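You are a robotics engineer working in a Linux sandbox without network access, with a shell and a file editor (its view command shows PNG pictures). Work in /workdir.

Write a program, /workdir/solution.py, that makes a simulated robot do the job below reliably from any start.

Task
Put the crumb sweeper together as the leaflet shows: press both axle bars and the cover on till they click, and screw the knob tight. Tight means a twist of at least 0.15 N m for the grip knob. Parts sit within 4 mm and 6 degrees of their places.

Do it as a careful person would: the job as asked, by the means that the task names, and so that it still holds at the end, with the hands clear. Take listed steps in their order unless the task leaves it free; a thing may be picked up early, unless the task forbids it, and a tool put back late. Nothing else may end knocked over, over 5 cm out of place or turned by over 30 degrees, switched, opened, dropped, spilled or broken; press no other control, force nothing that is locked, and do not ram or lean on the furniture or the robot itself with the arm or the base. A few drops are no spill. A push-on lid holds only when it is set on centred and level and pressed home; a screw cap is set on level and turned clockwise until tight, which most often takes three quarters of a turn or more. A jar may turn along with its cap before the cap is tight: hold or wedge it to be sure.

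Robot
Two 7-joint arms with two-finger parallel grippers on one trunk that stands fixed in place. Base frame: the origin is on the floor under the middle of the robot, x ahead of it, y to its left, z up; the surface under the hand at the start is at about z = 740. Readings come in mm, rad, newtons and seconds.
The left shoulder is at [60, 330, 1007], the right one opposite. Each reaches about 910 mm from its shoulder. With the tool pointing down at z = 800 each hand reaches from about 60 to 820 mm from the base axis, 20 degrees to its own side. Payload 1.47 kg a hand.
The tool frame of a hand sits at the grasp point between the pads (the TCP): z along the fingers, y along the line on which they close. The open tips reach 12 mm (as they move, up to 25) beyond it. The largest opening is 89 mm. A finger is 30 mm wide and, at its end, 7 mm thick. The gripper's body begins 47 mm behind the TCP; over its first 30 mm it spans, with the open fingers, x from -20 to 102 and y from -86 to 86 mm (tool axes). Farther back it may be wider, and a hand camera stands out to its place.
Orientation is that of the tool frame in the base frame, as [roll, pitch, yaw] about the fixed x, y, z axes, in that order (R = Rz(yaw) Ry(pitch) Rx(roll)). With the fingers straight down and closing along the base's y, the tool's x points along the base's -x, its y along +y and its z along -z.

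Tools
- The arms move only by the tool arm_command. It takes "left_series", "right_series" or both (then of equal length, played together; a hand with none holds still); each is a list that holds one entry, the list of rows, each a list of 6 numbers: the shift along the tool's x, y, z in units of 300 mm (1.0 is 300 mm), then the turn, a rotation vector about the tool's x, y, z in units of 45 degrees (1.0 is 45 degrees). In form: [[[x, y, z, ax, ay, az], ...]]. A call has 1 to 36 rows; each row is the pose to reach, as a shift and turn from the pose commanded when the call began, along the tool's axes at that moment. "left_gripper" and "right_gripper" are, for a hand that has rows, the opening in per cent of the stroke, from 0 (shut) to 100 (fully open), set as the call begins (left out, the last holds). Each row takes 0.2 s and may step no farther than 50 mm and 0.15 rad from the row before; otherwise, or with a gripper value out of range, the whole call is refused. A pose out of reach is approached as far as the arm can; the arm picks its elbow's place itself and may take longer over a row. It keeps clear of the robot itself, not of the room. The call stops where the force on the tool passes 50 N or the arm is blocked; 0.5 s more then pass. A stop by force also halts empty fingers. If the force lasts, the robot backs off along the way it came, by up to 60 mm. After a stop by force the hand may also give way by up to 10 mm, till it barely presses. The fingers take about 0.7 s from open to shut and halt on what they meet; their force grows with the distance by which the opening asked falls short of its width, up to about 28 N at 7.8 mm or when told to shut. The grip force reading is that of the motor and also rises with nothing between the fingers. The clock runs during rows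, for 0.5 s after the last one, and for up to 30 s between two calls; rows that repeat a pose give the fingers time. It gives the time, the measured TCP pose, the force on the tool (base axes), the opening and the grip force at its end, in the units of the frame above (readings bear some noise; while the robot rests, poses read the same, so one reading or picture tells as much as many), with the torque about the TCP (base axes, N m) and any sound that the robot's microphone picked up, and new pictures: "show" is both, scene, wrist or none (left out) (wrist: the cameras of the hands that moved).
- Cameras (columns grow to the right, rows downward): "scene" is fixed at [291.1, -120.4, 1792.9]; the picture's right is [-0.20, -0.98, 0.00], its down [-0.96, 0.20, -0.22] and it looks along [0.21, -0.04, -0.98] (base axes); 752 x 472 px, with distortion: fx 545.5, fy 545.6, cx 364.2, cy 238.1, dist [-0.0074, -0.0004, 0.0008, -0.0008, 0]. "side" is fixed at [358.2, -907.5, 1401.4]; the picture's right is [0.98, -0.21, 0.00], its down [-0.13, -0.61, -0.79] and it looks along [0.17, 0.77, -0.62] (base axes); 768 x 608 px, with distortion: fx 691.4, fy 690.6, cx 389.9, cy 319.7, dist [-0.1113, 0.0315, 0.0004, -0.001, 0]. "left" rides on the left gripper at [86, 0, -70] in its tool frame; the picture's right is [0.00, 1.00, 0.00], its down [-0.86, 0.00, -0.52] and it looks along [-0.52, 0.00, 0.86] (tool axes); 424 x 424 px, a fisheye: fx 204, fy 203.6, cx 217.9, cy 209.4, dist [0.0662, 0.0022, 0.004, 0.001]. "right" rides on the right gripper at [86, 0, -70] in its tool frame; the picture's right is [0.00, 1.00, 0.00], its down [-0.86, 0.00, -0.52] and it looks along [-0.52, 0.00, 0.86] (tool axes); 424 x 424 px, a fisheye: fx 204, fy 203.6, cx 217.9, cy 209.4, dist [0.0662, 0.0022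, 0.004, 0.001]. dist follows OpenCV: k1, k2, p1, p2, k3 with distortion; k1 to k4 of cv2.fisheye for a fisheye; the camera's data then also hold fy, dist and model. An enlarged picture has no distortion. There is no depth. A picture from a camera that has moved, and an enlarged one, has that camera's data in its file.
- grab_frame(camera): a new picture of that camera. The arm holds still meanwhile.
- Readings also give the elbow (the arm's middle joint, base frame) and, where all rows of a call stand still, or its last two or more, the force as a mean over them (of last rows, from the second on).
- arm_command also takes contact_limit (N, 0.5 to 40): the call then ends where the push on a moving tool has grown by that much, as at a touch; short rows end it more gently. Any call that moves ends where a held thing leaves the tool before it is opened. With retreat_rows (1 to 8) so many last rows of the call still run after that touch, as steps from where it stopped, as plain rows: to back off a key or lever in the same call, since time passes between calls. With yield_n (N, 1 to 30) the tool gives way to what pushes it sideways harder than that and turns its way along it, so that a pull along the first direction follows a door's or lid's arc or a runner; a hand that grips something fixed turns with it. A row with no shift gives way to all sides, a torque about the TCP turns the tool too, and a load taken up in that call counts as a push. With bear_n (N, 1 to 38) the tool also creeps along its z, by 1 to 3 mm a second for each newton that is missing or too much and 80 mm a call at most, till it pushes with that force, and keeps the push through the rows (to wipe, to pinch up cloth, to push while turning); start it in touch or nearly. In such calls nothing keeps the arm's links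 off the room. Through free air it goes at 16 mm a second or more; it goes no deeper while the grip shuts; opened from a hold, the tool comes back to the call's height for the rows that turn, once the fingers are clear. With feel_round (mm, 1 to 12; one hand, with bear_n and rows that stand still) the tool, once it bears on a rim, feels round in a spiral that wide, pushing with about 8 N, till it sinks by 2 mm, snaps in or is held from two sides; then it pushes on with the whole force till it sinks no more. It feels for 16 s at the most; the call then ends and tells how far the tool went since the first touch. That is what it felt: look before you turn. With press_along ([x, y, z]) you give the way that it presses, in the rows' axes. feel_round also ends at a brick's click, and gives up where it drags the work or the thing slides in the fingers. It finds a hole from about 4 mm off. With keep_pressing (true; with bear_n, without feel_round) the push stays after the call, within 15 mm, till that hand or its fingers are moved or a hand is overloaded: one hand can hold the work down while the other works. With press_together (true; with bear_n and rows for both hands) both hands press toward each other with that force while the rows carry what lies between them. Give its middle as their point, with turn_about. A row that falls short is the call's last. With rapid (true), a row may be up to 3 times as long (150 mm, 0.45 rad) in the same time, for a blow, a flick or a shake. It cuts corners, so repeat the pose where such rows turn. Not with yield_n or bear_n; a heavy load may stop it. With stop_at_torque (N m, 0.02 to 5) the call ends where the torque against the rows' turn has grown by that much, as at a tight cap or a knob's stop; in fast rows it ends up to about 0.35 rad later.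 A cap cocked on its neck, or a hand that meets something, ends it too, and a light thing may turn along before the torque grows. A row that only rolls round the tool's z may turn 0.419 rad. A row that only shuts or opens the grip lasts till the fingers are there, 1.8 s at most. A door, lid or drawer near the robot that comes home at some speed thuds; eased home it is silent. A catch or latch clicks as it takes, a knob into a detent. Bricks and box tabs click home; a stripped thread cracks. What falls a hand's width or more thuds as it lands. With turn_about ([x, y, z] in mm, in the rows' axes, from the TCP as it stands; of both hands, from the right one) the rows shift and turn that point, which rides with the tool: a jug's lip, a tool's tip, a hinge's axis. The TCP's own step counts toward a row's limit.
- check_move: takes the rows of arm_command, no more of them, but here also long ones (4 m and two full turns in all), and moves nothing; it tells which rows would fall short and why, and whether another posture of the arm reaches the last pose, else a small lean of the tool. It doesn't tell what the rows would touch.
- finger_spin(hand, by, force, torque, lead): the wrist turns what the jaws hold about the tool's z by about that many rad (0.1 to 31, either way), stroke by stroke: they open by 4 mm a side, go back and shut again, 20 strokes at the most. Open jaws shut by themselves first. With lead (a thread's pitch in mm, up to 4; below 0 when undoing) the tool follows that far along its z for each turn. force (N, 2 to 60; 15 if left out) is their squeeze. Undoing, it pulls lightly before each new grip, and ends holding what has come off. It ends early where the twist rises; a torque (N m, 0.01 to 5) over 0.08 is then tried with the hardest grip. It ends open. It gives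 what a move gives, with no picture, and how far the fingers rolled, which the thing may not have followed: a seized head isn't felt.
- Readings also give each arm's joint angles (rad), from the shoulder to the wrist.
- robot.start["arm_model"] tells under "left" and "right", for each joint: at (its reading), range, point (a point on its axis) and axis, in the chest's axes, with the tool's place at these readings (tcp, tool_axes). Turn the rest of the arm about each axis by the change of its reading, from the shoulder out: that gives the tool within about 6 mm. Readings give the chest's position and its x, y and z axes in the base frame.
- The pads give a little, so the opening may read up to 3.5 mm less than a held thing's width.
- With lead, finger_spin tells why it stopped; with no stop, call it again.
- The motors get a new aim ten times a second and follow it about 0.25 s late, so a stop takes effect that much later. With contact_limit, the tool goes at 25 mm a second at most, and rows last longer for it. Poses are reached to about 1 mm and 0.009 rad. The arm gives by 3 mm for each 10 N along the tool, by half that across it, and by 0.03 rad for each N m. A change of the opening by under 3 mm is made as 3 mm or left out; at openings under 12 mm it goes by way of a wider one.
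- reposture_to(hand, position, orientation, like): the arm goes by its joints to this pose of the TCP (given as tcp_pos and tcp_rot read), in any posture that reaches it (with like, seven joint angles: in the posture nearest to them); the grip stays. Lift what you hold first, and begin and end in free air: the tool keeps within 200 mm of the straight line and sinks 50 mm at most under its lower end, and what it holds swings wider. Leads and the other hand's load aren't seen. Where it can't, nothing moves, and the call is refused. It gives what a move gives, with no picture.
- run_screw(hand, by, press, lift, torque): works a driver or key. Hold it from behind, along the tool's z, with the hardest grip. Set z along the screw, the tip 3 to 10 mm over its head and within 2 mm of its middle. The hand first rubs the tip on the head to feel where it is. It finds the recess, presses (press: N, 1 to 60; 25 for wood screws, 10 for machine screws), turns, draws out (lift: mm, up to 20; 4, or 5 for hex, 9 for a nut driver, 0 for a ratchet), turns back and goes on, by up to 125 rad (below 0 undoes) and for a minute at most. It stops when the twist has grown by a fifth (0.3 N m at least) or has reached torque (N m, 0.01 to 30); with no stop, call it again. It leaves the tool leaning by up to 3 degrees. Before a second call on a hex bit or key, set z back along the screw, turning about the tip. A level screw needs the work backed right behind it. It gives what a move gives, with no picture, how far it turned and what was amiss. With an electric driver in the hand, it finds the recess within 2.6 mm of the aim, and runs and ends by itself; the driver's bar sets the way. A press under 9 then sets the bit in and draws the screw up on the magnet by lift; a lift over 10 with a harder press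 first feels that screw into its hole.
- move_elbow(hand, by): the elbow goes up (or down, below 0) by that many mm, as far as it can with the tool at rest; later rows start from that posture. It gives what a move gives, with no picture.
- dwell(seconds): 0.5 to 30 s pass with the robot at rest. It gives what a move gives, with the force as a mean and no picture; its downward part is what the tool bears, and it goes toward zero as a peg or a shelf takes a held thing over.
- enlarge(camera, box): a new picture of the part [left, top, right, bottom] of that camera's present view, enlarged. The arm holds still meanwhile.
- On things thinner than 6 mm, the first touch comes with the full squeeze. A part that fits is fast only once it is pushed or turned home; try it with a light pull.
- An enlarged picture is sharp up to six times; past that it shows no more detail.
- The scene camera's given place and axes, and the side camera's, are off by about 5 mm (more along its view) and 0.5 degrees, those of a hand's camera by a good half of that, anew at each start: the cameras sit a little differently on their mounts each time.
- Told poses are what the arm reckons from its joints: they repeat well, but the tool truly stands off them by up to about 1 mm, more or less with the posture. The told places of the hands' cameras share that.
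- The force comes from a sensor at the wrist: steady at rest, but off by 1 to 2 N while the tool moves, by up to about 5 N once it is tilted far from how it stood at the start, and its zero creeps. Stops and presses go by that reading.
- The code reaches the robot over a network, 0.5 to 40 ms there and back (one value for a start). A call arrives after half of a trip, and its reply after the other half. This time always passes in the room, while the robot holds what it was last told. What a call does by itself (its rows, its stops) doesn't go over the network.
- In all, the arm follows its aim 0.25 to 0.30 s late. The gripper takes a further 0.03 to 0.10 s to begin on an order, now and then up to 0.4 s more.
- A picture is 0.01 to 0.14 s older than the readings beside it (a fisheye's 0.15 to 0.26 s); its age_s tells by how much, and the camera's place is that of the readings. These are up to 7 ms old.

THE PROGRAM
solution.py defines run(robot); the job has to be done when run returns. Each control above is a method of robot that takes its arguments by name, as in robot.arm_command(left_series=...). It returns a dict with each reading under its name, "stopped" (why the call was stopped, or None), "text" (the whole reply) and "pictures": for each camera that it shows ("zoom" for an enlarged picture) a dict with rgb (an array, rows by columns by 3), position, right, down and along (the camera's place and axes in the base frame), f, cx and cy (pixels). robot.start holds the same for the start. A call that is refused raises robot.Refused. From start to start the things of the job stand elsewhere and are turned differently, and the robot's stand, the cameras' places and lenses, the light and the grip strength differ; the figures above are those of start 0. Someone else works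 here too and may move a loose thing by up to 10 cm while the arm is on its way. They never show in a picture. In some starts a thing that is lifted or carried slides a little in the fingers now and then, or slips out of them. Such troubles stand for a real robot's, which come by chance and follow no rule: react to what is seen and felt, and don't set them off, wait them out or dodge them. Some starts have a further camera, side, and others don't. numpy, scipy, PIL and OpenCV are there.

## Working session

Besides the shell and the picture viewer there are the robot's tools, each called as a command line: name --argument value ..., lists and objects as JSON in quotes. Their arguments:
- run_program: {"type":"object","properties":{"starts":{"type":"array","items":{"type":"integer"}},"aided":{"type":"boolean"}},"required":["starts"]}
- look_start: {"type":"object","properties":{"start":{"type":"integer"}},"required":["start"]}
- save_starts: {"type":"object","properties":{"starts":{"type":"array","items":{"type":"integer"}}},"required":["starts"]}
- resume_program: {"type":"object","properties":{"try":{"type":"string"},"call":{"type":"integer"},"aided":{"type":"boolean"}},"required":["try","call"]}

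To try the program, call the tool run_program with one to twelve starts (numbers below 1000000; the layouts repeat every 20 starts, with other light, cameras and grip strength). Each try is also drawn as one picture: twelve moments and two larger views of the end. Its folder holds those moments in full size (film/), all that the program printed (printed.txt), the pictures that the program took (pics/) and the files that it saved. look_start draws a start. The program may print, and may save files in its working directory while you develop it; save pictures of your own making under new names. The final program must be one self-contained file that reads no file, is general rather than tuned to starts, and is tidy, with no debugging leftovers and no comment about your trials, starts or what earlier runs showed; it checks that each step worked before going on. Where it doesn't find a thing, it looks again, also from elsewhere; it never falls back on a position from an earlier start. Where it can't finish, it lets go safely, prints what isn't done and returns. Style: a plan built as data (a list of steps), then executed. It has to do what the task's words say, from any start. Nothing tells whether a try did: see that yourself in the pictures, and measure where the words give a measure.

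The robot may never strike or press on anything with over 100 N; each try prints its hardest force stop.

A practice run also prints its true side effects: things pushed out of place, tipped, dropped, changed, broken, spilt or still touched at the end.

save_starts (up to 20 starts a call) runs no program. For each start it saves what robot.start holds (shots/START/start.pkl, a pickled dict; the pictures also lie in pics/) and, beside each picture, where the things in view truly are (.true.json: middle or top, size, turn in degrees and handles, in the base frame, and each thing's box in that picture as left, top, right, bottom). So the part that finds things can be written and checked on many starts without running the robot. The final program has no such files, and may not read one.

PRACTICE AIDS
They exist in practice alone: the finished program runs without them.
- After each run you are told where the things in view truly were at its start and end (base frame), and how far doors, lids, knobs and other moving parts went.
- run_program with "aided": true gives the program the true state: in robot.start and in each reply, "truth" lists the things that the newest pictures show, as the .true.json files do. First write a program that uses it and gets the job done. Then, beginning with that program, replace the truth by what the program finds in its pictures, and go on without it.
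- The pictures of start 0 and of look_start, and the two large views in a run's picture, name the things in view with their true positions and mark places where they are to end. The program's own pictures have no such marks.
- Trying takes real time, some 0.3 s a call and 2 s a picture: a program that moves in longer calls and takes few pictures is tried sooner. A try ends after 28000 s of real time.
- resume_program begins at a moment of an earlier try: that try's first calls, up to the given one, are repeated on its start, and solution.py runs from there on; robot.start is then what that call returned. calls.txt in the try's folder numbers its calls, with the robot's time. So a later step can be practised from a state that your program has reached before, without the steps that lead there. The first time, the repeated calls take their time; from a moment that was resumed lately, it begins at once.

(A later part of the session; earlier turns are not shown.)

```bash
cd /workdir && cat src/h_skills.py
```

```text
# ---------------------------------------------------------------- taking a part up

def leaning(hand, point, lean):
    """The tilt about a point that brings the wrist nearer to the shoulder."""
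    away = unit((point - SHOULDERS[hand.side]) * (1, 1, 0))
    return pose(point, lean * np.cross(away, EZ)) @ pose(-point)


def grasp_pose(hand, kind, P, lean=0.0):
    """The tool's pose for gripping a part at P."""
    T = leaning(hand, (P @ kind.tips)[:3, 3], lean) @ P @ inverse(kind.grip())
    corners = np.array([(x, s * (kind.width / 2 + 14), tip_reach(kind.width)) for x in (-13, 13) for s in SIDES])
    return raised(T, max(0, hand.table_z + 2 - carry(T, corners)[:, 2].min()))


def seat_poses(bench, kind, seat):
    return [bench.chassis @ seat @ turn for turn in kind.turns()]


def seat_strain(bench, hand, kind, seat):
    return min(bench.strain(hand, P @ inverse(kind.grip())) for P in seat_poses(bench, kind, seat))


def choose_grasp(bench, things, seat):
    """The easiest grasp; it is `direct` if the same hand can go on to the seat with it."""
    options = []
    for thing, hand, lean in itertools.product(things, bench.hands, (0, 0.15, 0.3, 0.45)):
        onward = math.inf if lean else seat_strain(bench, hand, thing.kind, seat)
        for turn in thing.kind.turns():
            P = thing.pose @ turn
            cost = bench.strain(hand, grasp_pose(hand, thing.kind, P, lean)) + min(onward, 300) + 400 * lean
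            options.append((cost + 40 * (hand is not bench.active), hand, thing, P, lean, onward < math.inf))
    cost, *grasp = min(options, key=lambda option: option[0])
    if cost == math.inf:
        bench.loose = []
        raise Setback(f"the {things[0].kind.name} is out of reach")
    return grasp


def merit(fit):
    return fit.count * (2 * fit.support - 1)


def fit_on_table(hand, view, kind, P, span, others):
    """Fit a part that lies flat on the table near P. Long edges fit anywhere, so it is also slid lengthwise."""
    P = flat(*P[:2, 3], hand.table_z + kind.rest, yaw_of(P))
    rough = search(view, kind.solids, P, (span, span, 0, 0, 0, span / 120 if kind.period else 0), others)
    fit = refine(view, kind.solids, rough, LEVEL, others)
    slides = [side * x for x in np.arange(8, kind.high[0] + 12, 4) for side in SIDES if kind.period]
    rivals = [refine(view, kind.solids, fit.pose @ flat(x, 0, 0), LEVEL, others) for x in slides]
    rivals = [rival for rival in rivals if rival.support > 0.55 and norm((rival.pose - fit.pose)[:2, 3]) > 4]
    return max([fit] + rivals, key=merit)


def sight(bench, hand, kind, P, span):
    """Measure a part that should lie near P; it is looked for all round if it is not there."""
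    view = hand.look(calibrate=True)
    fit = fit_on_table(hand, view, kind, P, span, bench.bodies_near(P))
    off = norm((fit.pose - P)[:2, 3])
    found = fit.support > (0.4 if off < 1.5 else 0.55)
    if found and off < 1.5 * span:
        return levelled(fit.pose)
    if kind in bench.parts:
        if found:
            bench.loose.append(Thing(kind, levelled(fit.pose)))
        bench.spot(PlanView(view), [kind])
    raise Setback(f"the {kind.name} is not where it was")


def check_hold(hand):
    """A part that slips is either gone or hangs lower, by a piece of another width."""
    kind, grip, width, origin = hand.held
    if abs(hand.opening - width) > 3:
        hand.play([hand.aim] * 2)  # the fingers may still be closing
        hand.held = Held(kind, pose(15 * EZ) @ grip, hand.opening, origin) if hand.opening > 2 else None
        raise Setback(f"the {kind.name} has slipped")


def measure_held(bench, hand, view):
    """See how far the held part has sunk in the fingers, a bar has swung or the cover has spun; returns its body."""
    kind, others, T = hand.held.kind, bench.bodies_near(hand.pose), hand.pose @ hand.held.grip
    swing, spin = 0.12 * (kind is BAR), 0.22 * (kind is COVER)
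    rough = search(view, kind.solids, raised(T, -3), (0, 0, 4, 0, swing, spin), others)
    sigma = np.array([0.15, 0.15, 2, 0.001, 0.001 + swing / 4, 0.003 + spin / 8])
    fit = refine(view, kind.solids, rough, sigma, others)
    if fit.support > 0.4:
        hand.held = hand.held._replace(grip=inverse(hand.pose) @ fit.pose)
    return kind.solids, hand.pose @ hand.held.grip


def approach(bench, hand, T, opening):
    bench.use(hand)
    if not hand.travel(T, TRAVEL_HEIGHT, opening):
        raise Setback("the arm did not get where it was sent")


def narrow_enough(bench, kind, T):
    """The opening with which the fingers go round a part, but not onto its neighbours."""
    tips = np.array([(x, s * (kind.width / 2 + 16), 25) for x in (-16, 0, 16) for s in SIDES])
    return kind.width + (18 if bench.clearance(carry(T, tips)) > 12 and kind.width < 60 else 8)


def grasp(hand, kind, P, T):
    """From over a part at P, go down to the tool pose T, grip and lift it."""
    opening = hand.opening
    if hand.lower(hand.aim[2, 3] - T[2, 3], step=4) and hand.pose[2, 3] > T[2, 3] + 3:
        raise Setback(f"the fingers met something at the {kind.name}")
    hand.grip(0)
    if abs(hand.opening - kind.width) > 4:
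        hand.grip(opening)
        raise Setback(f"the fingers have missed the {kind.name}")
    hand.held = Held(kind, squared(kind, inverse(hand.pose) @ P), hand.opening, P)
    hand.go(raised(hand.aim, 20), step=10)
    check_hold(hand)


def pick(bench, hand, kind, P, lean=0.0):
    approach(bench, hand, raised(grasp_pose(hand, kind, P, lean), 50), min(kind.width + 18, 80))
    P = sight(bench, hand, kind, P, 24)
    T, above = grasp_pose(hand, kind, P, lean), kind.high[2] - kind.tips[2, 3] + 8
    hand.go(raised(T, above), narrow_enough(bench, kind, T))
    P = sight(bench, hand, kind, P, 6)
    T = grasp_pose(hand, kind, P, lean)
    hand.go(raised(T, above - 4), rest=0)
    grasp(hand, kind, P, T)


def squared(kind, grip):
    """The pose in the hand once the flat pads have centred and squared the part."""
    tips = grip @ kind.tips
    pitch = math.atan2(-tips[0, 2], -tips[2, 2])
    spin = yaw_of(tips) if kind is COVER else math.pi * (tips[0, 0] < 0)
    return pose((tips[0, 3], 0, tips[2, 3]), (0, pitch, 0)) @ flat(0, 0, 0, spin) @ FINGERS_DOWN @ inverse(kind.tips)


def underside(kind, P):
    return min(carry(P, solid.corners)[:, 2].min() for solid in kind.solids)


def convey(hand, T, tallest=COVER.high[2]):
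    """Carry the held part to the tool pose T, low over the tallest thing that may be in its way."""
    if headroom(T) < 10:
        raise Setback("the hand would touch the table")
    hanging = hand.pose[2, 3] - underside(hand.held.kind, hand.pose @ hand.held.grip)
    there = hand.travel(T, TABLE_Z + tallest + 8 + hanging)
    check_hold(hand)
    if not there:
        raise Setback("the arm did not get where it was sent")


def release(hand, lift=0.0):
    if lift or hand.force[2] > 2:
        hand.rise(lift)
    hand.grip(max(14, hand.opening + 6))
    hand.held = None
    hand.rise(35, -hand.aim[:3, 2])


def set_down(bench, hand, P):
    """Put the held part down by touch at P."""
    convey(hand, raised(P @ inverse(hand.held.grip), 25), max(COVER.high[2], bench.sweeper.high[2]))
    hand.lower(min(50, headroom(hand.aim) - 6))
    check_hold(hand)
    release(hand)


def set_aside(bench, hand, next_grasp=lambda P: 0):
    """Put the held part down on a bare piece of table, else where it came from; returns it."""
    kind, grip, _, P = hand.held
    if bench.chassis is not None:
        P = bench.free_spot(kind, lambda P: bench.strain(hand, P @ inverse(grip)) + next_grasp(P))
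    set_down(bench, hand, P)
    return Thing(kind, P)


def shove(bench, hand, start, end):
    """Push along the table with the shut fingers."""
    approach(bench, hand, raised(start, 45), 0)
    if not hand.lower(45):
        hand.go(end, step=5, contact_limit=6)
    hand.rise(45)


def draw_nearer(bench):
    """Pull the sweeper some way toward the robot; the hand leans to reach behind it."""
    hand = min(bench.hands, key=lambda hand: norm(bench.chassis[:3, 3] - SHOULDERS[hand.side]))
    line = flat(*bench.chassis[:2, 3], hand.table_z + 9, bearing(hand.side, bench.chassis))
    edge = next(x for x in itertools.count() if bench.sweeper.gap(bench.chassis, carry(line, x * EX)) > 0)
    start, end = (leaning(hand, carry(line, x * EX), 0.45) @ line @ flat(x, 0, tip_reach(0)) @ FINGERS_DOWN
                  for x in (edge + 45, edge))
    if bench.strain(hand, start) == math.inf:
        raise Setback("the sweeper is out of reach")
    shove(bench, hand, start, end)


def find_chassis(bench, step=None):
    bench.survey([CHASSIS])
    if bench.chassis is None:
        raise Setback("the chassis is not to be seen")


def reach_seat(bench, kind, seat):
    """Make sure that the sweeper's place is known and that a hand can work at this seat."""
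    if bench.chassis is None:
        find_chassis(bench)
    if min(seat_strain(bench, hand, kind, seat) for hand in bench.hands) == math.inf:
        draw_nearer(bench)
        bench.chassis = None
        raise Setback("the sweeper had to be drawn nearer")


def fetch(bench, kind, seat):
    """Get a part of this kind into a hand that can take it to its seat."""
    for _ in range(3):
        reach_seat(bench, kind, seat)
        if bench.missing(kind) and not recover(bench, kind):
            bench.survey([CHASSIS, kind])
        things = [thing for thing in bench.loose if thing.kind is kind]
        if bench.chassis is None or not things:
            raise Setback(f"the {CHASSIS.name if things else kind.name} is not to be seen")
        hand, thing, P, lean, direct = choose_grasp(bench, things, seat)
        bench.forget(thing)
        pick(bench, hand, kind, P, lean)
        if direct:
            return hand
        taker = min(bench.hands, key=lambda other: seat_strain(bench, other, kind, seat))
        bench.loose.append(set_aside(bench, hand, lambda P: min(
            bench.strain(taker, grasp_pose(taker, kind, P @ turn)) for turn in kind.turns())))
    raise Setback(f"no hand gets the {kind.name} to its place")


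# ---------------------------------------------------------------- putting a part in its place

BETWEEN_RAILS = (AXLE, ROLLER, COMB, PAN)
NUDGES = [(0, 0), (0, 1), (0, -1), (1, 0), (-1, 0), (0, 0)]


def measure_sweeper(bench, hand, view, others, span):
    """Correct the sweeper's pose from a picture; only the parts that have no play are measured."""
    firm = CHASSIS.solids + [solid.moved(seat) for kind, seat in bench.fitted if kind in (BAR, COVER)
                             for solid in kind.solids]

    def fitted(T, spans):
        T = search(view, bench.sweeper.solids, T, spans, others)
        rest = [(kind.solids, T @ seat) for kind, seat in bench.fitted if kind not in (BAR, COVER)]
        return refine(view, firm, T, np.array([3, 3, 0.3, 0.002, 0.002, 0.05]), rest + others)

    fit = fitted(flat(*bench.chassis[:2, 3], hand.table_z, yaw_of(bench.chassis)), (span, span, 0, 0, 0, span / 200))
    if span > 10 and fit.support < 0.7:
        fit = max(fit, fitted(fit.pose, (110, 0, 0, 0, 0, 0)), key=merit)
    if fit.support < 0.5:
        return False
    bench.chassis = fit.pose
    hand.table_z += 0.4 * (fit.pose[2, 3] - hand.table_z)
    return True


def put_in(bench, step):
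    """Fetch a part and lower it into its seat by touch; returns the hand, which still holds it."""
    hand = fetch(bench, step.kind, step.seat)
    seat = step.seat @ min(step.kind.turns(), key=lambda turn: bench.strain(
        hand, bench.chassis @ step.seat @ turn @ inverse(hand.held.grip)))
    shift = np.zeros(3)

    def goal(height):
        return raised(levelled(bench.chassis @ seat @ pose(shift)), height) @ inverse(hand.held.grip)

    def measure(span):
        check_hold(hand)
        view = hand.look()
        return measure_sweeper(bench, hand, view, [measure_held(bench, hand, view)], span)

    convey(hand, pose(bench.chassis[:3, :3] @ step.peek(seat)) @ goal(42))
    if not measure(24):
        raise bench.sweeper_lost()
    hand.go(goal(42), rest=0)
    for nudge in NUDGES:
        hand.go(goal(step.entry), step=12)
        measure(3)
        hand.settle(goal(step.entry))
        hand.lower(step.entry + 3)
        contact = hand.bear(5)
        check_hold(hand)
        part = hand.pose @ hand.held.grip
        height = part[2, 3] - (bench.chassis @ seat)[2, 3]
        if height < -6:
            raise bench.sweeper_lost()
        if height < step.home:
            return hand
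        along = carry(inverse(part), contact)[0]
        if step.kind in BETWEEN_RAILS and abs(along) > 18:
            shift = np.array([shift[0] - np.sign(along), 0, 0])
        else:
            shift = np.array([*nudge, 0])
        hand.rise(max(4, step.entry - height))
    raise Setback(f"the {step.kind.name} does not go into its place")


def lay_in(bench, step):
    hand = put_in(bench, step)
    release(hand, step.slack)
    view, before = hand.look(), bench.sweeper.solids
    bench.build(bench.fitted + [Thing(step.kind, step.seat)])
    measure_sweeper(bench, hand, view, [], 4)
    solids, P, others = step.kind.solids, bench.chassis @ step.seat, [(before, bench.chassis)]
    fit = refine(view, solids, search(view, solids, P, (2.5, 2, 0, 0, 0, 0), others),
                 np.array([1.5, 1.5, 0.3, 0.005, 0.005, 0.02]), others, prior=P)
    if fit.support < 0.4 or PlanView(view).agreement(solids, fit.pose, others) < 0.2:
        raise Undone(f"the {step.kind.name} did not stay in its place")


# ---------------------------------------------------------------- making parts fast

COVER_SEAT, KNOB_SEAT = flat(0, 0, 15.7), flat(0, 0, 48.2)
HOLD_DOWN, SNUG, TIGHT = 17.0, 0.15, 0.25


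def hover(bench, hand, seat, tips, opening):
    """Bring the empty hand over a part on the sweeper; returns the tool's pose with the tips at `tips`."""
    def goal():
        turns = [levelled(bench.chassis @ seat @ tips) @ flat(0, 0, tip_reach(opening), yaw) @ FINGERS_DOWN
                 for yaw in (0, math.pi)]
        return min(turns, key=lambda T: abs(wrap(yaw_of(T) - yaw_of(hand.aim))))

    bench.use(hand)
    if norm((goal() - hand.aim)[:2, 3]) > 40:
        approach(bench, hand, raised(goal(), 35), opening)
        if not measure_sweeper(bench, hand, hand.look(), [], 24):
            raise bench.sweeper_lost()
    hand.go(raised(goal(), 35), opening, rest=3)
    hand.go(raised(goal(), 20), rest=1)
    return goal()


def handy(bench, step):
    """The hand that is to work on a part in its seat."""
    reach_seat(bench, step.kind, step.seat)
    return min(bench.hands, key=lambda hand: seat_strain(bench, hand, step.kind, step.seat)
               + 1000 * (hand is not bench.active))


def press_home(bench, step):
    """Press with the shut fingers on the middle of a bar, or beside the cover's boss, until it clicks."""
    hand = handy(bench, step)
    spots = [flat(0, 0, 10)] if step.kind is BAR else [flat(34 * s, 0, 17.4, QUARTER) for s in SIDES]
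    tips = min(spots, key=lambda spot: norm((bench.chassis @ spot)[:3, 3] - SHOULDERS[hand.side]))
    T = hover(bench, hand, step.seat, tips, 0)
    hand.go(raised(T, 9), step=10)
    hand.heard.clear()
    hand.lower(14)
    hand.bear(5)
    seated = abs(hand.pose[2, 3] - T[2, 3] - 1) < 3.5
    for force in (14, 22, 29, 35):
        if seated and not hand.heard:
            hand.bear(force, rows=6)
    hand.rise(35)
    if hand.heard[-1:] == ["pop"]:
        raise Setback(f"the {step.kind.name} has come loose again")
    if not hand.heard:
        if seated and step.kind is BAR:
            bench.overturned = BAR  # a bar looks the same upside down, but does not click that way
        raise Undone(f"the {step.kind.name} does not click")


def run_down(hand, angle):
    """Turn the held knob clockwise until its twist begins to rise; tells whether it did.
    The push keeps the sweeper from turning along."""
    hand.bear(HOLD_DOWN, rows=4)
    return "torque" in str(hand.roll(angle, 0.15, bear_n=HOLD_DOWN, stop_at_torque=SNUG))


def turn_tight(hand, angle):
    """Turn the held knob on in small steps, pushing ever harder; tells whether it then bears the tightening twist."""
    idle = hand.torque[2]
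    hand.bear(HOLD_DOWN, rows=4)
    for count in range(min(10, int(angle / 0.08))):
        hand.roll(0.08, 0.04, bear_n=HOLD_DOWN + count)
        if hand.torque[2] - idle > TIGHT:
            return True
    return False


def widest_sweep(bench, hand, T):
    """The turn from which the hand at T can twist clockwise farthest, and how far."""
    pace = 0.2
    turns = wrist_turn(hand.side, T) - np.arange(2.2, -2.3, -pace)
    free = [bench.strain(hand, T @ flat(0, 0, 0, turn)) < math.inf for turn in turns]
    runs = [list(run) for ok, run in itertools.groupby(range(len(turns)), free.__getitem__) if ok]
    if not runs:
        raise Setback("there is no room to turn the knob")
    run = max(runs, key=len)
    return turns[run[0]], pace * (len(run) - 1)


def start_thread(bench, step):
    hand = put_in(bench, step)
    run_down(hand, 0.6)
    release(hand)
    bench.build(bench.fitted + [Thing(KNOB, step.seat)])


def knob_height(bench, hand):
    """Measure the sweeper and how far the knob stands over its last place; None if it isn't there."""
    view = hand.look()
    if not any(measure_sweeper(bench, hand, view, [], span) for span in (6, 30)):
        raise bench.sweeper_lost()
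    P, others = bench.chassis @ KNOB_SEAT, [(COVER.solids, bench.chassis @ COVER_SEAT)]
    rough = search(view, KNOB.solids, raised(P, 4), (0, 0, 7, 0, 0, 0), others)
    fit = refine(view, KNOB.solids, rough, np.array([0.2, 0.2, 5, 0.005, 0.005, 1e-5]), others)
    if fit.support < 0.5:
        raise Undone("the knob is not on its stud")
    return fit.pose[2, 3] - P[2, 3]


def tighten(bench, step):
    hand = handy(bench, step)
    opening, snug = KNOB.width + 12, False
    anchor = hover(bench, hand, step.seat, KNOB.tips, opening)
    for _ in range(24):
        height = knob_height(bench, hand)
        T = flat(*raised(bench.chassis @ step.seat, height)[:3, 3], yaw_of(hand.aim)) @ inverse(KNOB.grip())
        back, sweep = widest_sweep(bench, hand, T)
        hand.go(T, opening, step=15, rest=0)
        hand.roll(back, 0.4)
        hand.settle(T @ flat(0, 0, 0, back))
        hand.grip(0)
        if abs(hand.opening - KNOB.width) > 3:
            hand.grip(opening)
            raise Setback("the fingers have missed the knob")
        hand.go(flat(*(anchor - T)[:2, 3], 0) @ hand.aim, step=2, rest=0)
        tight = snug and turn_tight(hand, sweep)
        snug = not snug and run_down(hand, sweep)
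        hand.rise(0)
        hand.grip(opening)
        if tight:
            hand.rise(20)
            if knob_height(bench, hand) < 2.5:
                return
    raise Setback("the knob does not get tight")
```

```bash
cd /workdir && cat src/h_strays.py src/i_plan.py
```

```text
# ---------------------------------------------------------------- a part that has been dropped

Guess = namedtuple("Guess", "score support thing")
SCORE = operator.attrgetter("score")
ANYHOW = np.array([3, 3, 3, 0.15, 0.15, 0.15])
# A part that has rolled over is turned back by its ends: their span, and how far in the fingers may go.
ENDS = {COMB.name: (70, 0), PAN.name: (70, 6), KNOB.name: (43.5, 6)}


def measure_neighbours(bench, hand, view, spot, radius):
    """Correct the poses of what lies round a spot, which the fixed cameras give only roughly."""
    if bench.sweeper.gap(bench.chassis, spot[:3, 3]) < radius:
        measure_sweeper(bench, hand, view, [], 20)
    for number, thing in enumerate(bench.loose):
        if thing.kind.gap(thing.pose, spot[:3, 3]) < radius:
            fit = fit_on_table(hand, view, *thing, 12, bench.bodies_near(thing.pose, but=thing))
            if fit.support > 0.6:
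                bench.loose[number] = Thing(thing.kind, levelled(fit.pose))


def look_round(bench, kind, spot):
    """Views of a spot from both sides; none if no hand gets there."""
    options, views = [], []
    for hand, turn, lean in itertools.product(bench.hands, kind.turns(), (0, 0.45)):
        over = leaning(hand, spot[:3, 3], lean) @ spot @ turn @ FINGERS_DOWN
        poses = [over @ flat(-40, 60 * side, -120) for side in SIDES]
        options.append((sum(bench.strain(hand, T) for T in poses) + 400 * lean, hand, poses))
    cost, hand, poses = min(options, key=lambda option: option[0])
    for T in poses if cost < math.inf else []:
        approach(bench, hand, T, 40)
        views.append(hand.look(calibrate=True))
        if kind is not COVER:
            measure_neighbours(bench, hand, views[-1], spot, max(70, kind.high[0] + 30))
    return views


def triangulate(kind, views, patches):
    """The rough pose in space of something that shows as these patches in two views, and how unlikely that is."""
    rays = [unit(patch[:3, 3] - view.eye) for view, patch in zip(views, patches)]
    depths = np.linalg.lstsq(np.c_[rays[0], -rays[1]], views[1].eye - views[0].eye, rcond=None)[0]
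    a, b = (view.eye + depth * ray for view, depth, ray in zip(views, depths, rays))
    along = unit(np.cross(*[np.cross(ray, patch[:3, 0]) for ray, patch in zip(rays, patches)]))
    x, y, z = along if kind.period and abs(along[2]) < 0.6 else patches[0][:3, 0]
    doubt = norm(a - b) + max(0, abs(a[2] - TABLE_Z - 35) - 35)
    return flat(*(a + b) / 2, math.atan2(y, x)) @ pose(turn=(0, -math.asin(z), 0)), doubt


def room_round(bench, kind, P):
    return bench.clearance(kind.outline(P))


def size_up(bench, kind, views, spot):
    """Which way up the part at a spot lies, and where exactly; None if the views show no such part."""
    others, span = bench.bodies_near(spot), (max(14, 0.6 * kind.high[0]), max(14, 0.4 * kind.high[1]), 0, 0, 0, 0.3)
    ways = [(kind, np.eye(4))] + list(itertools.product(ROLLED_OVER.get(kind, []), kind.turns()))

    def distance(patch):
        return norm((patch - spot)[:2, 3])

    def fitted(lying, T, sigma):
        T, fits = search(views[0], lying.solids, T, span, others), []
        for view in views * 3:
            fits.append(refine(view, lying.solids, T, sigma, others))
            T = fits[-1].pose
        score = sum(merit(fit) + 100 * view.likeness(lying, T, others) for view, fit in zip(views, fits[-2:]))
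        rarity = 200 * (1 - T[2, 2]) + 60 * (lying.roll == math.pi)
        return Guess(score - rarity, (fits[-1].support + fits[-2].support) / 2, Thing(lying, T))

    def resting(T, ground=bench.active.table_z):
        return [fitted(lying, flat(*T[:2, 3], ground + lying.rest, yaw_of(T)) @ turn, LEVEL) for lying, turn in ways]

    def uncovered(guess):
        middle = carry(guess.thing.pose, guess.thing.kind.middle[None])
        return heights(others, middle)[0] < middle[0, 2] + 8

    patches = [sorted((patch for patch in PlanView(view).patches(kind, others, 4) if distance(patch) < 130),
                      key=distance) for view in views]
    guesses = resting(next((some[0] for some in patches if some and distance(some[0]) < 60), spot))
    if all(patches):
        rough, _ = min((triangulate(kind, views, pair) for pair in itertools.product(*patches)),
                       key=lambda option: distance(option[0]) + 3 * option[1])
        free = max((fitted(lying, rough @ turn @ pose(-lying.middle), ANYHOW) for lying, turn in ways), key=SCORE)
        ground = np.median(heights(others, kind.outline(rough)))
        if room_round(bench, *free.thing) > 3:
            guesses += resting(flat(*carry(free.thing.pose, free.thing.kind.middle), yaw_of(rough)))
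        else:
            guesses += [free] + (resting(rough, ground) if ground > TABLE_Z + 5 else [])
    best = max(filter(uncovered, guesses), key=SCORE, default=None)
    return best.thing if best and best.support > 0.5 else None


def find_stray(bench, kind):
    """Look closely at each spot on the table that may be the missing part, until one is."""
    for plan in bench.overviews():
        patches = plan.patches(kind, [(thing.kind.solids, thing.pose) for thing in bench.things()], 10)
        spots = [patch for patch in patches if bench.overhang([patch[:3, 3]]) < EDGE_MARGIN + 30]
        for spot in spots or plan.find(kind, bench.open_table()):
            views = look_round(bench, kind, spot)
            thing = views and size_up(bench, kind, views, spot)
            if thing:
                return thing
    return None


def roomiest_grasp(bench, thing):
    """The grasp on a part as it lies at which the fingers get deepest, and by how much they fall short."""
    kind, P = thing
    others, options = bench.bodies_near(P, but=thing), []
    feelers = [(x, y, 0) for x in np.linspace(-15, 15, 7) for y in (2, 7, 12)] + [(x, 18.5, -11.8) for x in (-8, 0, 8)]
    feelers = np.vstack([(np.array(feelers) + (0, kind.width / 2, tip_reach(kind.width))) * (1, s, 1) for s in SIDES])
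    slides = [0] if kind is COVER else np.linspace(-1, 1, 7) * max(0, kind.high[0] - 35)
    yaws = (0, math.pi) if kind.period else np.arange(8) * QUARTER / 2
    for hand, yaw, slide, lean in itertools.product(bench.hands, yaws, slides, (0, 0.3)):
        T = grasp_pose(hand, kind, P @ flat(slide, 0, 0, yaw), lean)
        points = carry(T, feelers)
        short = max(0, (heights(others, points) + 1 - points[:, 2]).max())
        T = raised(T, short)
        cost = bench.strain(hand, T) + 30 * short + 4 * max(0, 50 - headroom(T)) + abs(slide) + 400 * lean
        options.append((cost + 40 * (hand is not bench.active), hand, T, short))
    cost, *best = min(options, key=lambda option: option[0])
    if cost == math.inf:
        raise Setback(f"the {kind.name} is out of reach")
    return best


def take_up(bench, hand, thing, T):
    approach(bench, hand, raised(T, 50), thing.kind.width + 8)
    hand.go(raised(T, thing.kind.high[2] - thing.kind.tips[2, 3] + 12), rest=0)
    grasp(hand, *thing, T)


def move_neighbour(bench, stray):
    """Set the nearest loose part aside from one that is hemmed in; tells whether there was one."""
    gaps = [thing.kind.gap(thing.pose, stray.kind.outline(stray.pose)).min() for thing in bench.loose]
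    if min(gaps, default=math.inf) > 35:
        return False
    neighbour = bench.loose[np.argmin(gaps)]
    bench.loose.append(stray)
    try:
        hand, T, _ = roomiest_grasp(bench, neighbour)
        take_up(bench, hand, neighbour, T)
        bench.forget(neighbour)
        bench.loose.append(set_aside(bench, hand))
    finally:
        bench.forget(stray)
    return True


def push_clear(bench, kind, P, all_the_way):
    """Push a hemmed-in part along its length toward where it has room; tells whether there was a way."""
    options, blade = [], np.array([(x, y, 0) for x in np.linspace(-16, 16, 5) for y in (-14, 0, 14)])
    for hand, turn, yaw, aside, way in itertools.product(bench.hands, (0, math.pi), (QUARTER, -QUARTER),
                                                         (0, -10, 10, -13, 13), range(30, 151, 30)):
        U = levelled(P) @ flat(0, 0, 0, turn)
        path = [flat(*carry(U, np.array([x - kind.high[0] - 18, aside, 0]))[:2], hand.table_z + 3 + tip_reach(0),
                     yaw_of(U) + yaw) @ FINGERS_DOWN for x in np.linspace(0, way + 11, 8)]
        ahead = carry(U, np.outer(np.linspace(0, way, 12) + kind.high[0], EX))
        swept = np.vstack([ahead, *[carry(T, blade) for T in path]])
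        if bench.clearance(swept) > 1 and bench.overhang(ahead[-1:]) < 20:
            room = bench.clearance(carry(U @ flat(way, 0, 0), blade)) + 14 - kind.width / 2
            cost = bench.strain(hand, path[0]) + bench.strain(hand, path[-1]) + abs(aside)
            if room > 20 or not all_the_way:
                options.append((cost + (way if all_the_way else -way), hand, path))
    cost, hand, path = min(options, key=lambda option: option[0], default=(math.inf, None, None))
    if cost == math.inf:
        return False
    shove(bench, hand, path[0], path[-1])
    return True


def righting(lying):
    """How a part that has rolled over is gripped, and how it is then turned back.
    The hand leans far over to grip its ends; a bar is gripped as ever and tipped out of the fingers."""
    if lying.name not in ENDS:
        return lying, pose(turn=(-0.85, 0, 0))
    span, depth = ENDS[lying.name]
    spot = (0, depth + 4, -2) if lying is KNOB_ON_ITS_HEAD else (0, depth, 0)
    tips = pose(spot, (1.08, 0, 0)) @ flat(0, 0, 0, QUARTER)
    return Kind(lying.name, lying.solids, span, tips, lying.rest, lying.period), pose(turn=(-1.47, 0, 0))


def stand_up(bench, hand, kind):
    """Lay the held part down where the hand can swing round it, and turn it back a quarter at a time."""
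    stages = [righting(hand.held.kind)]
    if hand.held.kind.roll in (0, math.pi):
        stages.append(righting(ROLLED_OVER[kind][0]))
    outline = (HAND_CORNERS[:, None] + HAND_CORNERS).reshape(-1, 3) / 2

    def awkwardness(P):
        gripped, back = stages[0]
        poses = [U @ inverse(gripped.grip()) for U in (P, P @ back)]
        corners = np.vstack([carry(T, outline) for T in poses])
        room = bench.clearance(corners[corners[:, 2] < TABLE_Z + 55])
        # The hand has to lean across the line of the forearm, or the wrist would pass through straight.
        ahead = bearing(hand.side, P @ FINGERS_DOWN)
        askew = 600 * abs(wrap(yaw_of(P) - ahead, math.pi)) + 200 * abs(ahead)
        return sum(bench.strain(hand, T) for T in poses) + 40 * max(0, 35 - room) + askew

    def ways(P):
        return [P @ turn for turn in stages[0][0].turns()]

    P = min(ways(set_aside(bench, hand, lambda P: min(map(awkwardness, ways(P)))).pose), key=awkwardness)
    for gripped, back in stages:
        pick(bench, hand, gripped, P)
        P = hand.held.origin
        set_down(bench, hand, raised(P @ back, hand.table_z - underside(gripped, P @ back)))


def recover(bench, kind):
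    """Bring a missing part to stand free and upright on the table; tells whether it now does."""
    for _ in range(8):
        thing = find_stray(bench, kind)
        if thing is None:
            break
        room, upright = room_round(bench, *thing), thing.kind is kind and kind is not bench.overturned
        if upright and room > 20:
            bench.loose.append(thing)
            return True
        hand, T, short = roomiest_grasp(bench, thing)
        if short > 3 and underside(*thing) < TABLE_Z + 4:
            if push_clear(bench, *thing, True) or move_neighbour(bench, thing) or push_clear(bench, *thing, False):
                continue
        take_up(bench, hand, thing, T)
        if upright or room <= 3:
            set_aside(bench, hand)
        else:
            bench.overturned = None
            stand_up(bench, hand, kind)
    return False


# ---------------------------------------------------------------- the plan

# seat: the part's pose in the chassis's axes. entry: how far over it the part is still free.
# home: how near to it the part must sink. slack: how far it is lifted to free the fingers.
Step = namedtuple("Step", "action kind seat entry home slack peek", defaults=(None, 0, 0, 0, lambda seat: 0 * EZ))


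def beside_bar(seat):
    return -0.6 * seat[1, 3] * EY


def behind_cover(seat):
    return -55 * (seat @ COVER.tips)[:3, 0]


PLAN = [
    Step(find_chassis, CHASSIS),
    Step(lay_in, AXLE, flat(77, 0, 9.1, QUARTER), 23, 6, 3),
    Step(lay_in, AXLE, flat(-77, 0, 9.1, QUARTER), 23, 6, 3),
    Step(lay_in, ROLLER, flat(19, 0, 12.3, QUARTER), 23, 5, 2),
    Step(lay_in, ROLLER, flat(-19, 0, 12.3, QUARTER), 23, 5, 2),
    Step(lay_in, COMB, flat(0, 0, 6.4, QUARTER), 17, 4.5, 2),
    Step(lay_in, PAN, flat(49, 0, 3, QUARTER), 27, 3.5, 3),
    Step(lay_in, PAN, flat(-49, 0, 3, QUARTER), 27, 3.5, 3),
    Step(lay_in, BAR, flat(0, 41, 20), 11, 5, peek=beside_bar),
    Step(press_home, BAR, flat(0, 41, 20)),
    Step(lay_in, BAR, flat(0, -41, 20), 11, 5, peek=beside_bar),
    Step(press_home, BAR, flat(0, -41, 20)),
    Step(lay_in, COVER, COVER_SEAT, 19, 3.5, peek=behind_cover),
    Step(press_home, COVER, COVER_SEAT),
    Step(start_thread, KNOB, KNOB_SEAT, 16, 10),
    Step(tighten, KNOB, KNOB_SEAT),
]
VERBS = {find_chassis: "find", lay_in: "put in", press_home: "press home", start_thread: "set on", tighten: "tighten"}
ATTEMPTS = 9


def wording(step):
    return f"{VERBS[step.action]} the {step.kind.name}"


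def free_hand(bench):
    """Get the working hand empty and clear of the table."""
    hand = bench.active
    if hand is not None:
        hand.rise(30)
        if hand.held:
            set_aside(bench, hand)


def withdraw(bench):
    """Take both arms away; a part that cannot be taken to a bare place is put down where it is."""
    hand = bench.active
    with contextlib.suppress(Setback, bench.robot.Refused):
        if hand is not None and hand.held:
            free_hand(bench)
    with contextlib.suppress(Setback, bench.robot.Refused):
        if hand is not None and hand.held:
            hand.lower(headroom(hand.aim) - 6)
            release(hand)
        bench.use(None)


def run(robot):
    placing = [number for number, step in enumerate(PLAN) if step.action in (lay_in, start_thread)]
    bench = Bench(robot, [PLAN[number].kind for number in placing])
    number, setbacks, troubled = 0, [0] * len(PLAN), False
    while number < len(PLAN) and setbacks[number] < ATTEMPTS:
        step = PLAN[number]
        try:
            if troubled:
                free_hand(bench)
            step.action(bench, step)
            number, troubled = number + 1, False
        except (Setback, robot.Refused) as trouble:
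            print(f"{wording(step)}: {trouble}")
            setbacks[number] += 1
            troubled = True
            if isinstance(trouble, Undone):
                bench.build(bench.fitted[:-1])
                number = placing[len(bench.fitted)]
    withdraw(bench)
    left = [wording(step) for step in PLAN[number:]]
    print("Not done: " + ", ".join(left) if left else "The sweeper is put together and its knob is tight.")
```

```bash
cd /workdir && cat src/a_head.py src/c_parts.py src/g_bench.py
```

```text
"""Assembles the crumb sweeper as its leaflet shows.

Every part is known by a small solid model. Parts are found by colour in a plan view of the table
and then measured by fitting the model's edges to a hand camera's picture. A held part and the
place it goes to are measured in the same picture, and each part is set down by touch.
Lengths are in mm, forces in N, angles in rad.
"""
import contextlib
import functools
import itertools
import math
import operator
import re
from collections import namedtuple

import cv2
import numpy as np
from scipy.spatial.transform import Rotation

TABLE_Z = 740.0
EX, EY, EZ = np.eye(3)
SIDES = (1, -1)
QUARTER = math.pi / 2


# ---------------------------------------------------------------- poses (4 x 4 matrices)

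def pose(position=(0, 0, 0), turn=(0, 0, 0)):
    T = np.eye(4)
    T[:3, :3] = Rotation.from_rotvec(np.array(turn, float)).as_matrix()
    T[:3, 3] = position
    return T


def flat(x, y, z, yaw=0.0):
    return pose((x, y, z), (0, 0, yaw))


FINGERS_DOWN = pose(turn=(math.pi, 0, 0))


def inverse(T):
    return np.linalg.inv(T)


def carry(T, points):
    return points @ T[:3, :3].T + T[:3, 3]


def raised(T, height):
    return pose((0, 0, height)) @ T


def levelled(T):
    return flat(*T[:3, 3], yaw_of(T))


def turn_of(T):
    return Rotation.from_matrix(T[:3, :3]).as_rotvec()


def yaw_of(T):
    return math.atan2(T[1, 0], T[0, 0])


def wrap(angle, period=2 * math.pi):
    return (angle + period / 2) % period - period / 2


def norm(v):
    return float(np.linalg.norm(v))


def unit(v):
    return v / np.maximum(np.linalg.norm(v, axis=-1, keepdims=True), 1e-9)



# ---------------------------------------------------------------- the parts (x is the long axis)

def chassis_solids():
    notches = [(-77, 2.85, 6.6), (-19, 2.85, 9.8), (0, 4.35, 11), (19, 2.85, 9.8), (77, 2.85, 6.6)]
    stops = [-96] + [x + k * half for x, half, _ in notches for k in (-1, 1)] + [96]
    solids = []
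    for s in SIDES:
        rail = (s * 36, s * 46)
        for a, b in zip(stops[::2], stops[1::2]):
            solids.append(slab("grey", [(a, 0), (b, 0), (b, 18), (b - 2, 20), (a + 2, 20), (a, 18)], rail))
        solids += [box("grey", (x - half, x + half), rail, (0, floor)) for x, half, floor in notches]
        solids += [turned("grey", [(20, 2), (26.2, 2), (27, 1.4)], at=(t * 49, s * 41, 0), sides=10) for t in SIDES]
        solids += [box("grey", (s * a, s * b), (-36, 36), (0, top))
                   for a, b, top in [(32, 34, 8), (34, 62, 3), (62, 64, 8), (92, 96, 8.3)]]
    return solids


def spindle_solids(body, radius, end, end_from, end_radius, bevel):
    solids = [turned(body, [(-end_from, radius), (end_from, radius)], 0)]
    for s in SIDES:
        rim = [(end_from, -bevel), (end_from + bevel, 0), (34.9 - bevel, 0), (34.9, -bevel)]
        solids.append(turned(end, [(s * x, end_radius + r) for x, r in rim], 0))
        solids.append(turned("steel", [(s * 34.9, 2.5), (s * 44.4, 2.5), (s * 45, 1.9)], 0, sides=12))
    return solids


def finger_solids(opening, paint="black"):
    """The two fingers in the tool's axes; what lies farther back only hides things."""
    def blade(half, end, r):
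        arc = [(half - r + r * math.cos(a), end - r + r * math.sin(a)) for a in np.arange(4) * math.pi / 6]
        return [(half, end - 40)] + arc + [(-x, z) for x, z in arc[::-1]] + [(-half, end - 40)]

    tip, y = tip_reach(opening), opening / 2
    solids = []
    for s in SIDES:
        solids += [slab(paint, blade(14.6, tip - 1.5, 3.2), (s * y, s * (y + 2))),
                   slab(paint, blade(15.6, tip, 4.1), (s * (y + 2), s * (y + 6.9))),
                   box(paint, (-7.7, 7.7), (s * (y + 6.9), s * (y + 13.85)), (tip - 45, tip - 11.8)),
                   box("unknown", (-22, 22), (s * (y - 1), s * (y + 45)), (-70, tip - 38))]
    return solids + [box("unknown", (-30, 35), (-90, 90), (-200, -47))]


def tip_reach(opening):
    """How far the finger tips stand beyond the TCP."""
    return float(np.interp(opening, [0, 16, 30, 40, 50, 70, 80, 89], [25, 25.2, 24.9, 24, 22.7, 18.7, 15.6, 12.3]))


class Kind:
    """A kind of part. It is gripped across `width` with the finger tips at the pose `tips`;
    `rest` is its origin's height over the table, `period` the turn after which it looks the same.
    A part that has rolled over about its long axis is a kind of its own."""

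    def __init__(self, name, solids, width=0, tips=None, rest=0.0, period=math.pi, roll=0.0):
        self.name, self.solids, self.width, self.tips = name, solids, width, tips
        self.rest, self.period, self.roll = rest, period, roll
        corners = np.vstack([solid.corners for solid in solids])
        self.low, self.high = corners.min(0), corners.max(0)
        self.middle = (self.low + self.high) / 2

    def rolled(self, angle, period=2 * math.pi, width=None, tips=flat(0, 0, -2)):
        """The same part lying on the table after a roll that takes its top toward -y."""
        turn = pose(turn=(angle, 0, 0))
        askew = Kind(self.name, [solid.moved(turn) for solid in self.solids])
        half, shift = askew.high - askew.middle, pose(-askew.middle)
        return Kind(self.name, [solid.moved(shift) for solid in askew.solids], width or 2 * half[1], tips,
                    half[2], period, angle)

    def turns(self):
        return [flat(0, 0, 0, yaw) for yaw in np.arange(0, 6.2, self.period or QUARTER / 2)]

    def grip(self):
        """The part's pose in the tool's axes when it is held as meant."""
        return inverse(self.tips @ FINGERS_DOWN @ flat(0, 0, -tip_reach(self.width)))

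    def gap(self, T, points):
        """Distance of these points from the part's outline on the table."""
        local = np.abs(carry(inverse(levelled(T)), points)[..., :2])
        return np.linalg.norm(np.maximum(local - self.high[:2], 0), axis=-1)

    def outline(self, T):
        steps = np.linspace(-1, 1, 7)
        return carry(T, np.array([(x, y, 0) for x in steps for y in steps]) * self.high)


CHASSIS = Kind("chassis", chassis_solids())
AXLE = Kind("wheel axle", spindle_solids("white", 5, "black", 27, 9, 1), 10, flat(0, 0, -4.5), rest=9)
ROLLER = Kind("brush roller", spindle_solids("bristle", 11.5, "yellow", 31.7, 11.9, 0.65), 23.5, flat(0, 0, -4.5),
              rest=12)
COMB = Kind("comb", [box("green", (-34.9, 34.9), (-4, 4), (0, 22.8)), box("green", (-31, 31), (-4.6, 4.6), (1.5, 14.5))]
            + [box("green", (s * 34.9, s * 44.7), (-4, 4), (5.3, 13.4)) for s in SIDES], 8, flat(0, 0, 15))
PAN = Kind("crumb pan", [rounded("blue", [(0, 33.2, 12.1, 2.5), (1.2, 34.3, 13.25, 3.7), (23.5, 35, 13.5, 3.7),
                                          (24, 34.6, 13, 3.2)]),
                         rounded("navy", [(23, 33.2, 11.75, 2), (24.05, 33.2, 11.75, 2)])], 27, flat(0, 0, 16.5))
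BAR = Kind("axle bar", [box("white", (-93, 93), (-5, 5), (0, 10))]
           + [turned("black", [(9, 2.6), (10.05, 2.6)], at=(s * 49, 0, 0), sides=12) for s in SIDES],
           10, flat(-21, 0, 4))
COVER = Kind("cover", [box("red", (-99.4, 99.4), (-49.35, 49.35), (0, 17.4)),
                       turned("red", [(17.4, 16.1), (31.5, 16.1), (32.5, 15.1)]),
                       turned("steel", [(32.5, 4), (43.2, 4), (44, 3.2)], sides=14)], 33, flat(0, 0, 20, QUARTER))
KNOB = Kind("grip knob", [turned("black", [(0, 14.1), (10, 14.1)]),
                          turned("black", [(10, 13), (18.6, 20.3), (23, 21.9), (31.2, 21.9), (32.7, 19.4), (35, 10)])],
            43.5, flat(0, 0, 17), period=0)
KNOB_ON_ITS_HEAD = KNOB.rolled(math.pi, period=0, width=28.2, tips=flat(0, 0, 8))
ROLLED_OVER = {COMB: [COMB.rolled(QUARTER), COMB.rolled(math.pi, math.pi)],
               PAN: [PAN.rolled(QUARTER), PAN.rolled(math.pi)],
               BAR: [BAR.rolled(QUARTER, math.pi)], KNOB: [KNOB.rolled(1.25), KNOB.rolled(1.65), KNOB_ON_ITS_HEAD]}



# ---------------------------------------------------------------- what is known of the table

Thing = namedtuple("Thing", "kind pose")
Held = namedtuple("Held", "kind grip width origin")

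LOOKOUTS = [("left", 430, 220), ("right", 430, -360), ("right", 430, -80), ("left", 570, 180), ("right", 570, -300)]
TRAVEL_HEIGHT = TABLE_Z + 125
HAND_CORNERS = np.array([(x, s * y, z) for s in SIDES for x, y, z in
                         [(16, 30, 25), (-16, 30, 25), (20, 73, -47), (-20, 73, -47), (112, 28, -50),
                          (120, 28, -95), (55, 60, -150), (-55, 60, -150)]], float)
LEAFLET_LEAN = 0.55
EDGE_MARGIN = 40


def headroom(T):
    """How far the hand, all but its fingers, stays over the table at this pose."""
    return carry(T, HAND_CORNERS[HAND_CORNERS[:, 2] < 0])[:, 2].min() - TABLE_Z


class Bench:
    """The two hands, the loose parts and the sweeper as far as it is built."""

    def __init__(self, robot, parts):
        self.robot = robot
        self.hands = [Hand(robot, side) for side in SHOULDERS]
        self.active = None
        self.parts = parts
        self.loose, self.fitted = [], []
        self.chassis, self.sweeper = None, CHASSIS
        self.table, self.leaflet = None, None
        self.overturned = None

    def use(self, hand):
        """Only one arm is over the table at a time."""
        for other in self.hands:
            if other is not hand:
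                other.park()
        self.active = hand

    def build(self, fitted):
        self.fitted = fitted
        solids = [solid.moved(seat) for kind, seat in fitted for solid in kind.solids]
        self.sweeper = Kind("sweeper", CHASSIS.solids + solids)

    def forget(self, thing):
        self.loose = [other for other in self.loose if other is not thing]

    def sweeper_lost(self):
        self.chassis = None
        return Setback("the sweeper is not where it was")

    def things(self):
        return self.loose + ([] if self.chassis is None else [Thing(self.sweeper, self.chassis)])

    def bodies_near(self, T, but=None):
        return [(thing.kind.solids, thing.pose) for thing in self.things()
                if thing is not but and thing.kind.gap(thing.pose, T[:3, 3]) < 150]

    def clearance(self, points, but=None):
        gaps = [thing.kind.gap(thing.pose, points).min() for thing in self.things() if thing is not but]
        return min(gaps, default=1e3)

    def overhang(self, points):
        """By how much these points come too near to the table's edge."""
        if self.table is None:
            return 0
        return max(0, EDGE_MARGIN - min(cv2.pointPolygonTest(self.table, (x, y), True) for x, y, _ in points))

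    def leaflet_gap(self, points):
        if self.leaflet is None:
            return 1e3
        return min(LEAFLET_LEAN * (z - TABLE_Z) - cv2.pointPolygonTest(self.leaflet, (x, y), True)
                   for x, y, z in points)

    def strain(self, hand, T):
        """How awkward a pose is for this hand; infinite where it cannot be taken."""
        spare = min(spare_reach(hand.side, U) for U in (T, raised(T, 50)))
        turn, gap = abs(wrist_turn(hand.side, T)), self.leaflet_gap(carry(T, HAND_CORNERS))
        cramped = any(norm(wrist_of(T) - shoulder) < 205 for shoulder in SHOULDERS.values())
        if spare < 5 or turn > 2.5 or gap < 8 or cramped:
            return math.inf
        return max(0, 70 - spare) + 8 * turn ** 2 + 2 * max(0, 40 - gap)

    def free_spot(self, kind, cost):
        """A bare place with room for the fingers round the part; `cost` rates a pose there."""
        best, best_cost = None, math.inf
        for x, y, yaw in itertools.product(range(340, 641, 20), range(-300, 301, 20), np.arange(8) * QUARTER / 2):
            T = flat(x, y, TABLE_Z + kind.rest, yaw)
            outline = kind.outline(T)
            room, overhang = self.clearance(outline), self.overhang(outline)
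            crowding = 6 * max(0, 50 - room) + 0.1 * math.hypot(x - 450, y) + 10 * overhang
            total = crowding + cost(T) if room > 12 and overhang < 20 and crowding < best_cost else math.inf
            if total < best_cost:
                best, best_cost = T, total
        if best is None:
            raise Setback(f"there is no room to put the {kind.name} down")
        return best

    def open_table(self):
        """The places of the plan at which a part that is not yet known may lie."""
        allowed = np.ones(PLAN_POINTS.shape[:2], np.uint8)
        if self.leaflet is not None:
            cv2.fillConvexPoly(allowed, ((self.leaflet - PLAN_POINTS[0, 0, :2]) / PLAN_STEP).astype(np.int32), 0)
        for thing in self.things():
            allowed[thing.kind.gap(thing.pose, PLAN_POINTS) == 0] = 0
        return allowed

    def missing(self, kind):
        if kind is CHASSIS:
            return self.chassis is None
        known = self.loose + self.fitted + [hand.held for hand in self.hands if hand.held]
        return self.parts.count(kind) - sum(thing.kind.name == kind.name for thing in known)

    def spot(self, plan, kinds):
        """Take note of the missing parts of these kinds that a plan view shows."""
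        for kind in kinds:
            if kind is CHASSIS and self.chassis is None:
                self.chassis = next(iter(plan.find(self.sweeper, self.open_table())), None)
            elif self.missing(kind) > 0:
                self.loose += [Thing(kind, T) for T in plan.find(kind, self.open_table())[:self.missing(kind)]]

    def overviews(self):
        """Plan views of the table, one after another: from the fixed cameras, then from the hands'."""
        self.use(None)
        arms = [body for hand in self.hands for body in hand.bulk()]
        pictures = [self.robot.grab_frame(camera=camera)["pictures"][camera]
                    for camera in ("scene", "side") if camera in self.robot.start["pictures"]]
        for picture in pictures:
            plan = PlanView(View(picture, hides=arms))
            if self.table is None:
                self.table = plan.table()
            if self.leaflet is None:
                self.leaflet = plan.leaflet()
            yield plan
        for side, x, y in LOOKOUTS:
            hand = next(hand for hand in self.hands if hand.side == side)
            self.use(hand)
            hand.travel(flat(x, y, 960, math.copysign(QUARTER, SHOULDERS[side][1])) @ FINGERS_DOWN, 960, 40)
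            yield PlanView(hand.look(calibrate=True))

    def survey(self, needed):
        """Find everything afresh, and look on from elsewhere while a needed part is missing."""
        self.loose, self.chassis = [], None
        for plan in self.overviews():
            self.spot(plan, [CHASSIS, COVER, BAR, PAN, ROLLER, AXLE, COMB, KNOB])
            if not any(map(self.missing, needed)):
                return
```

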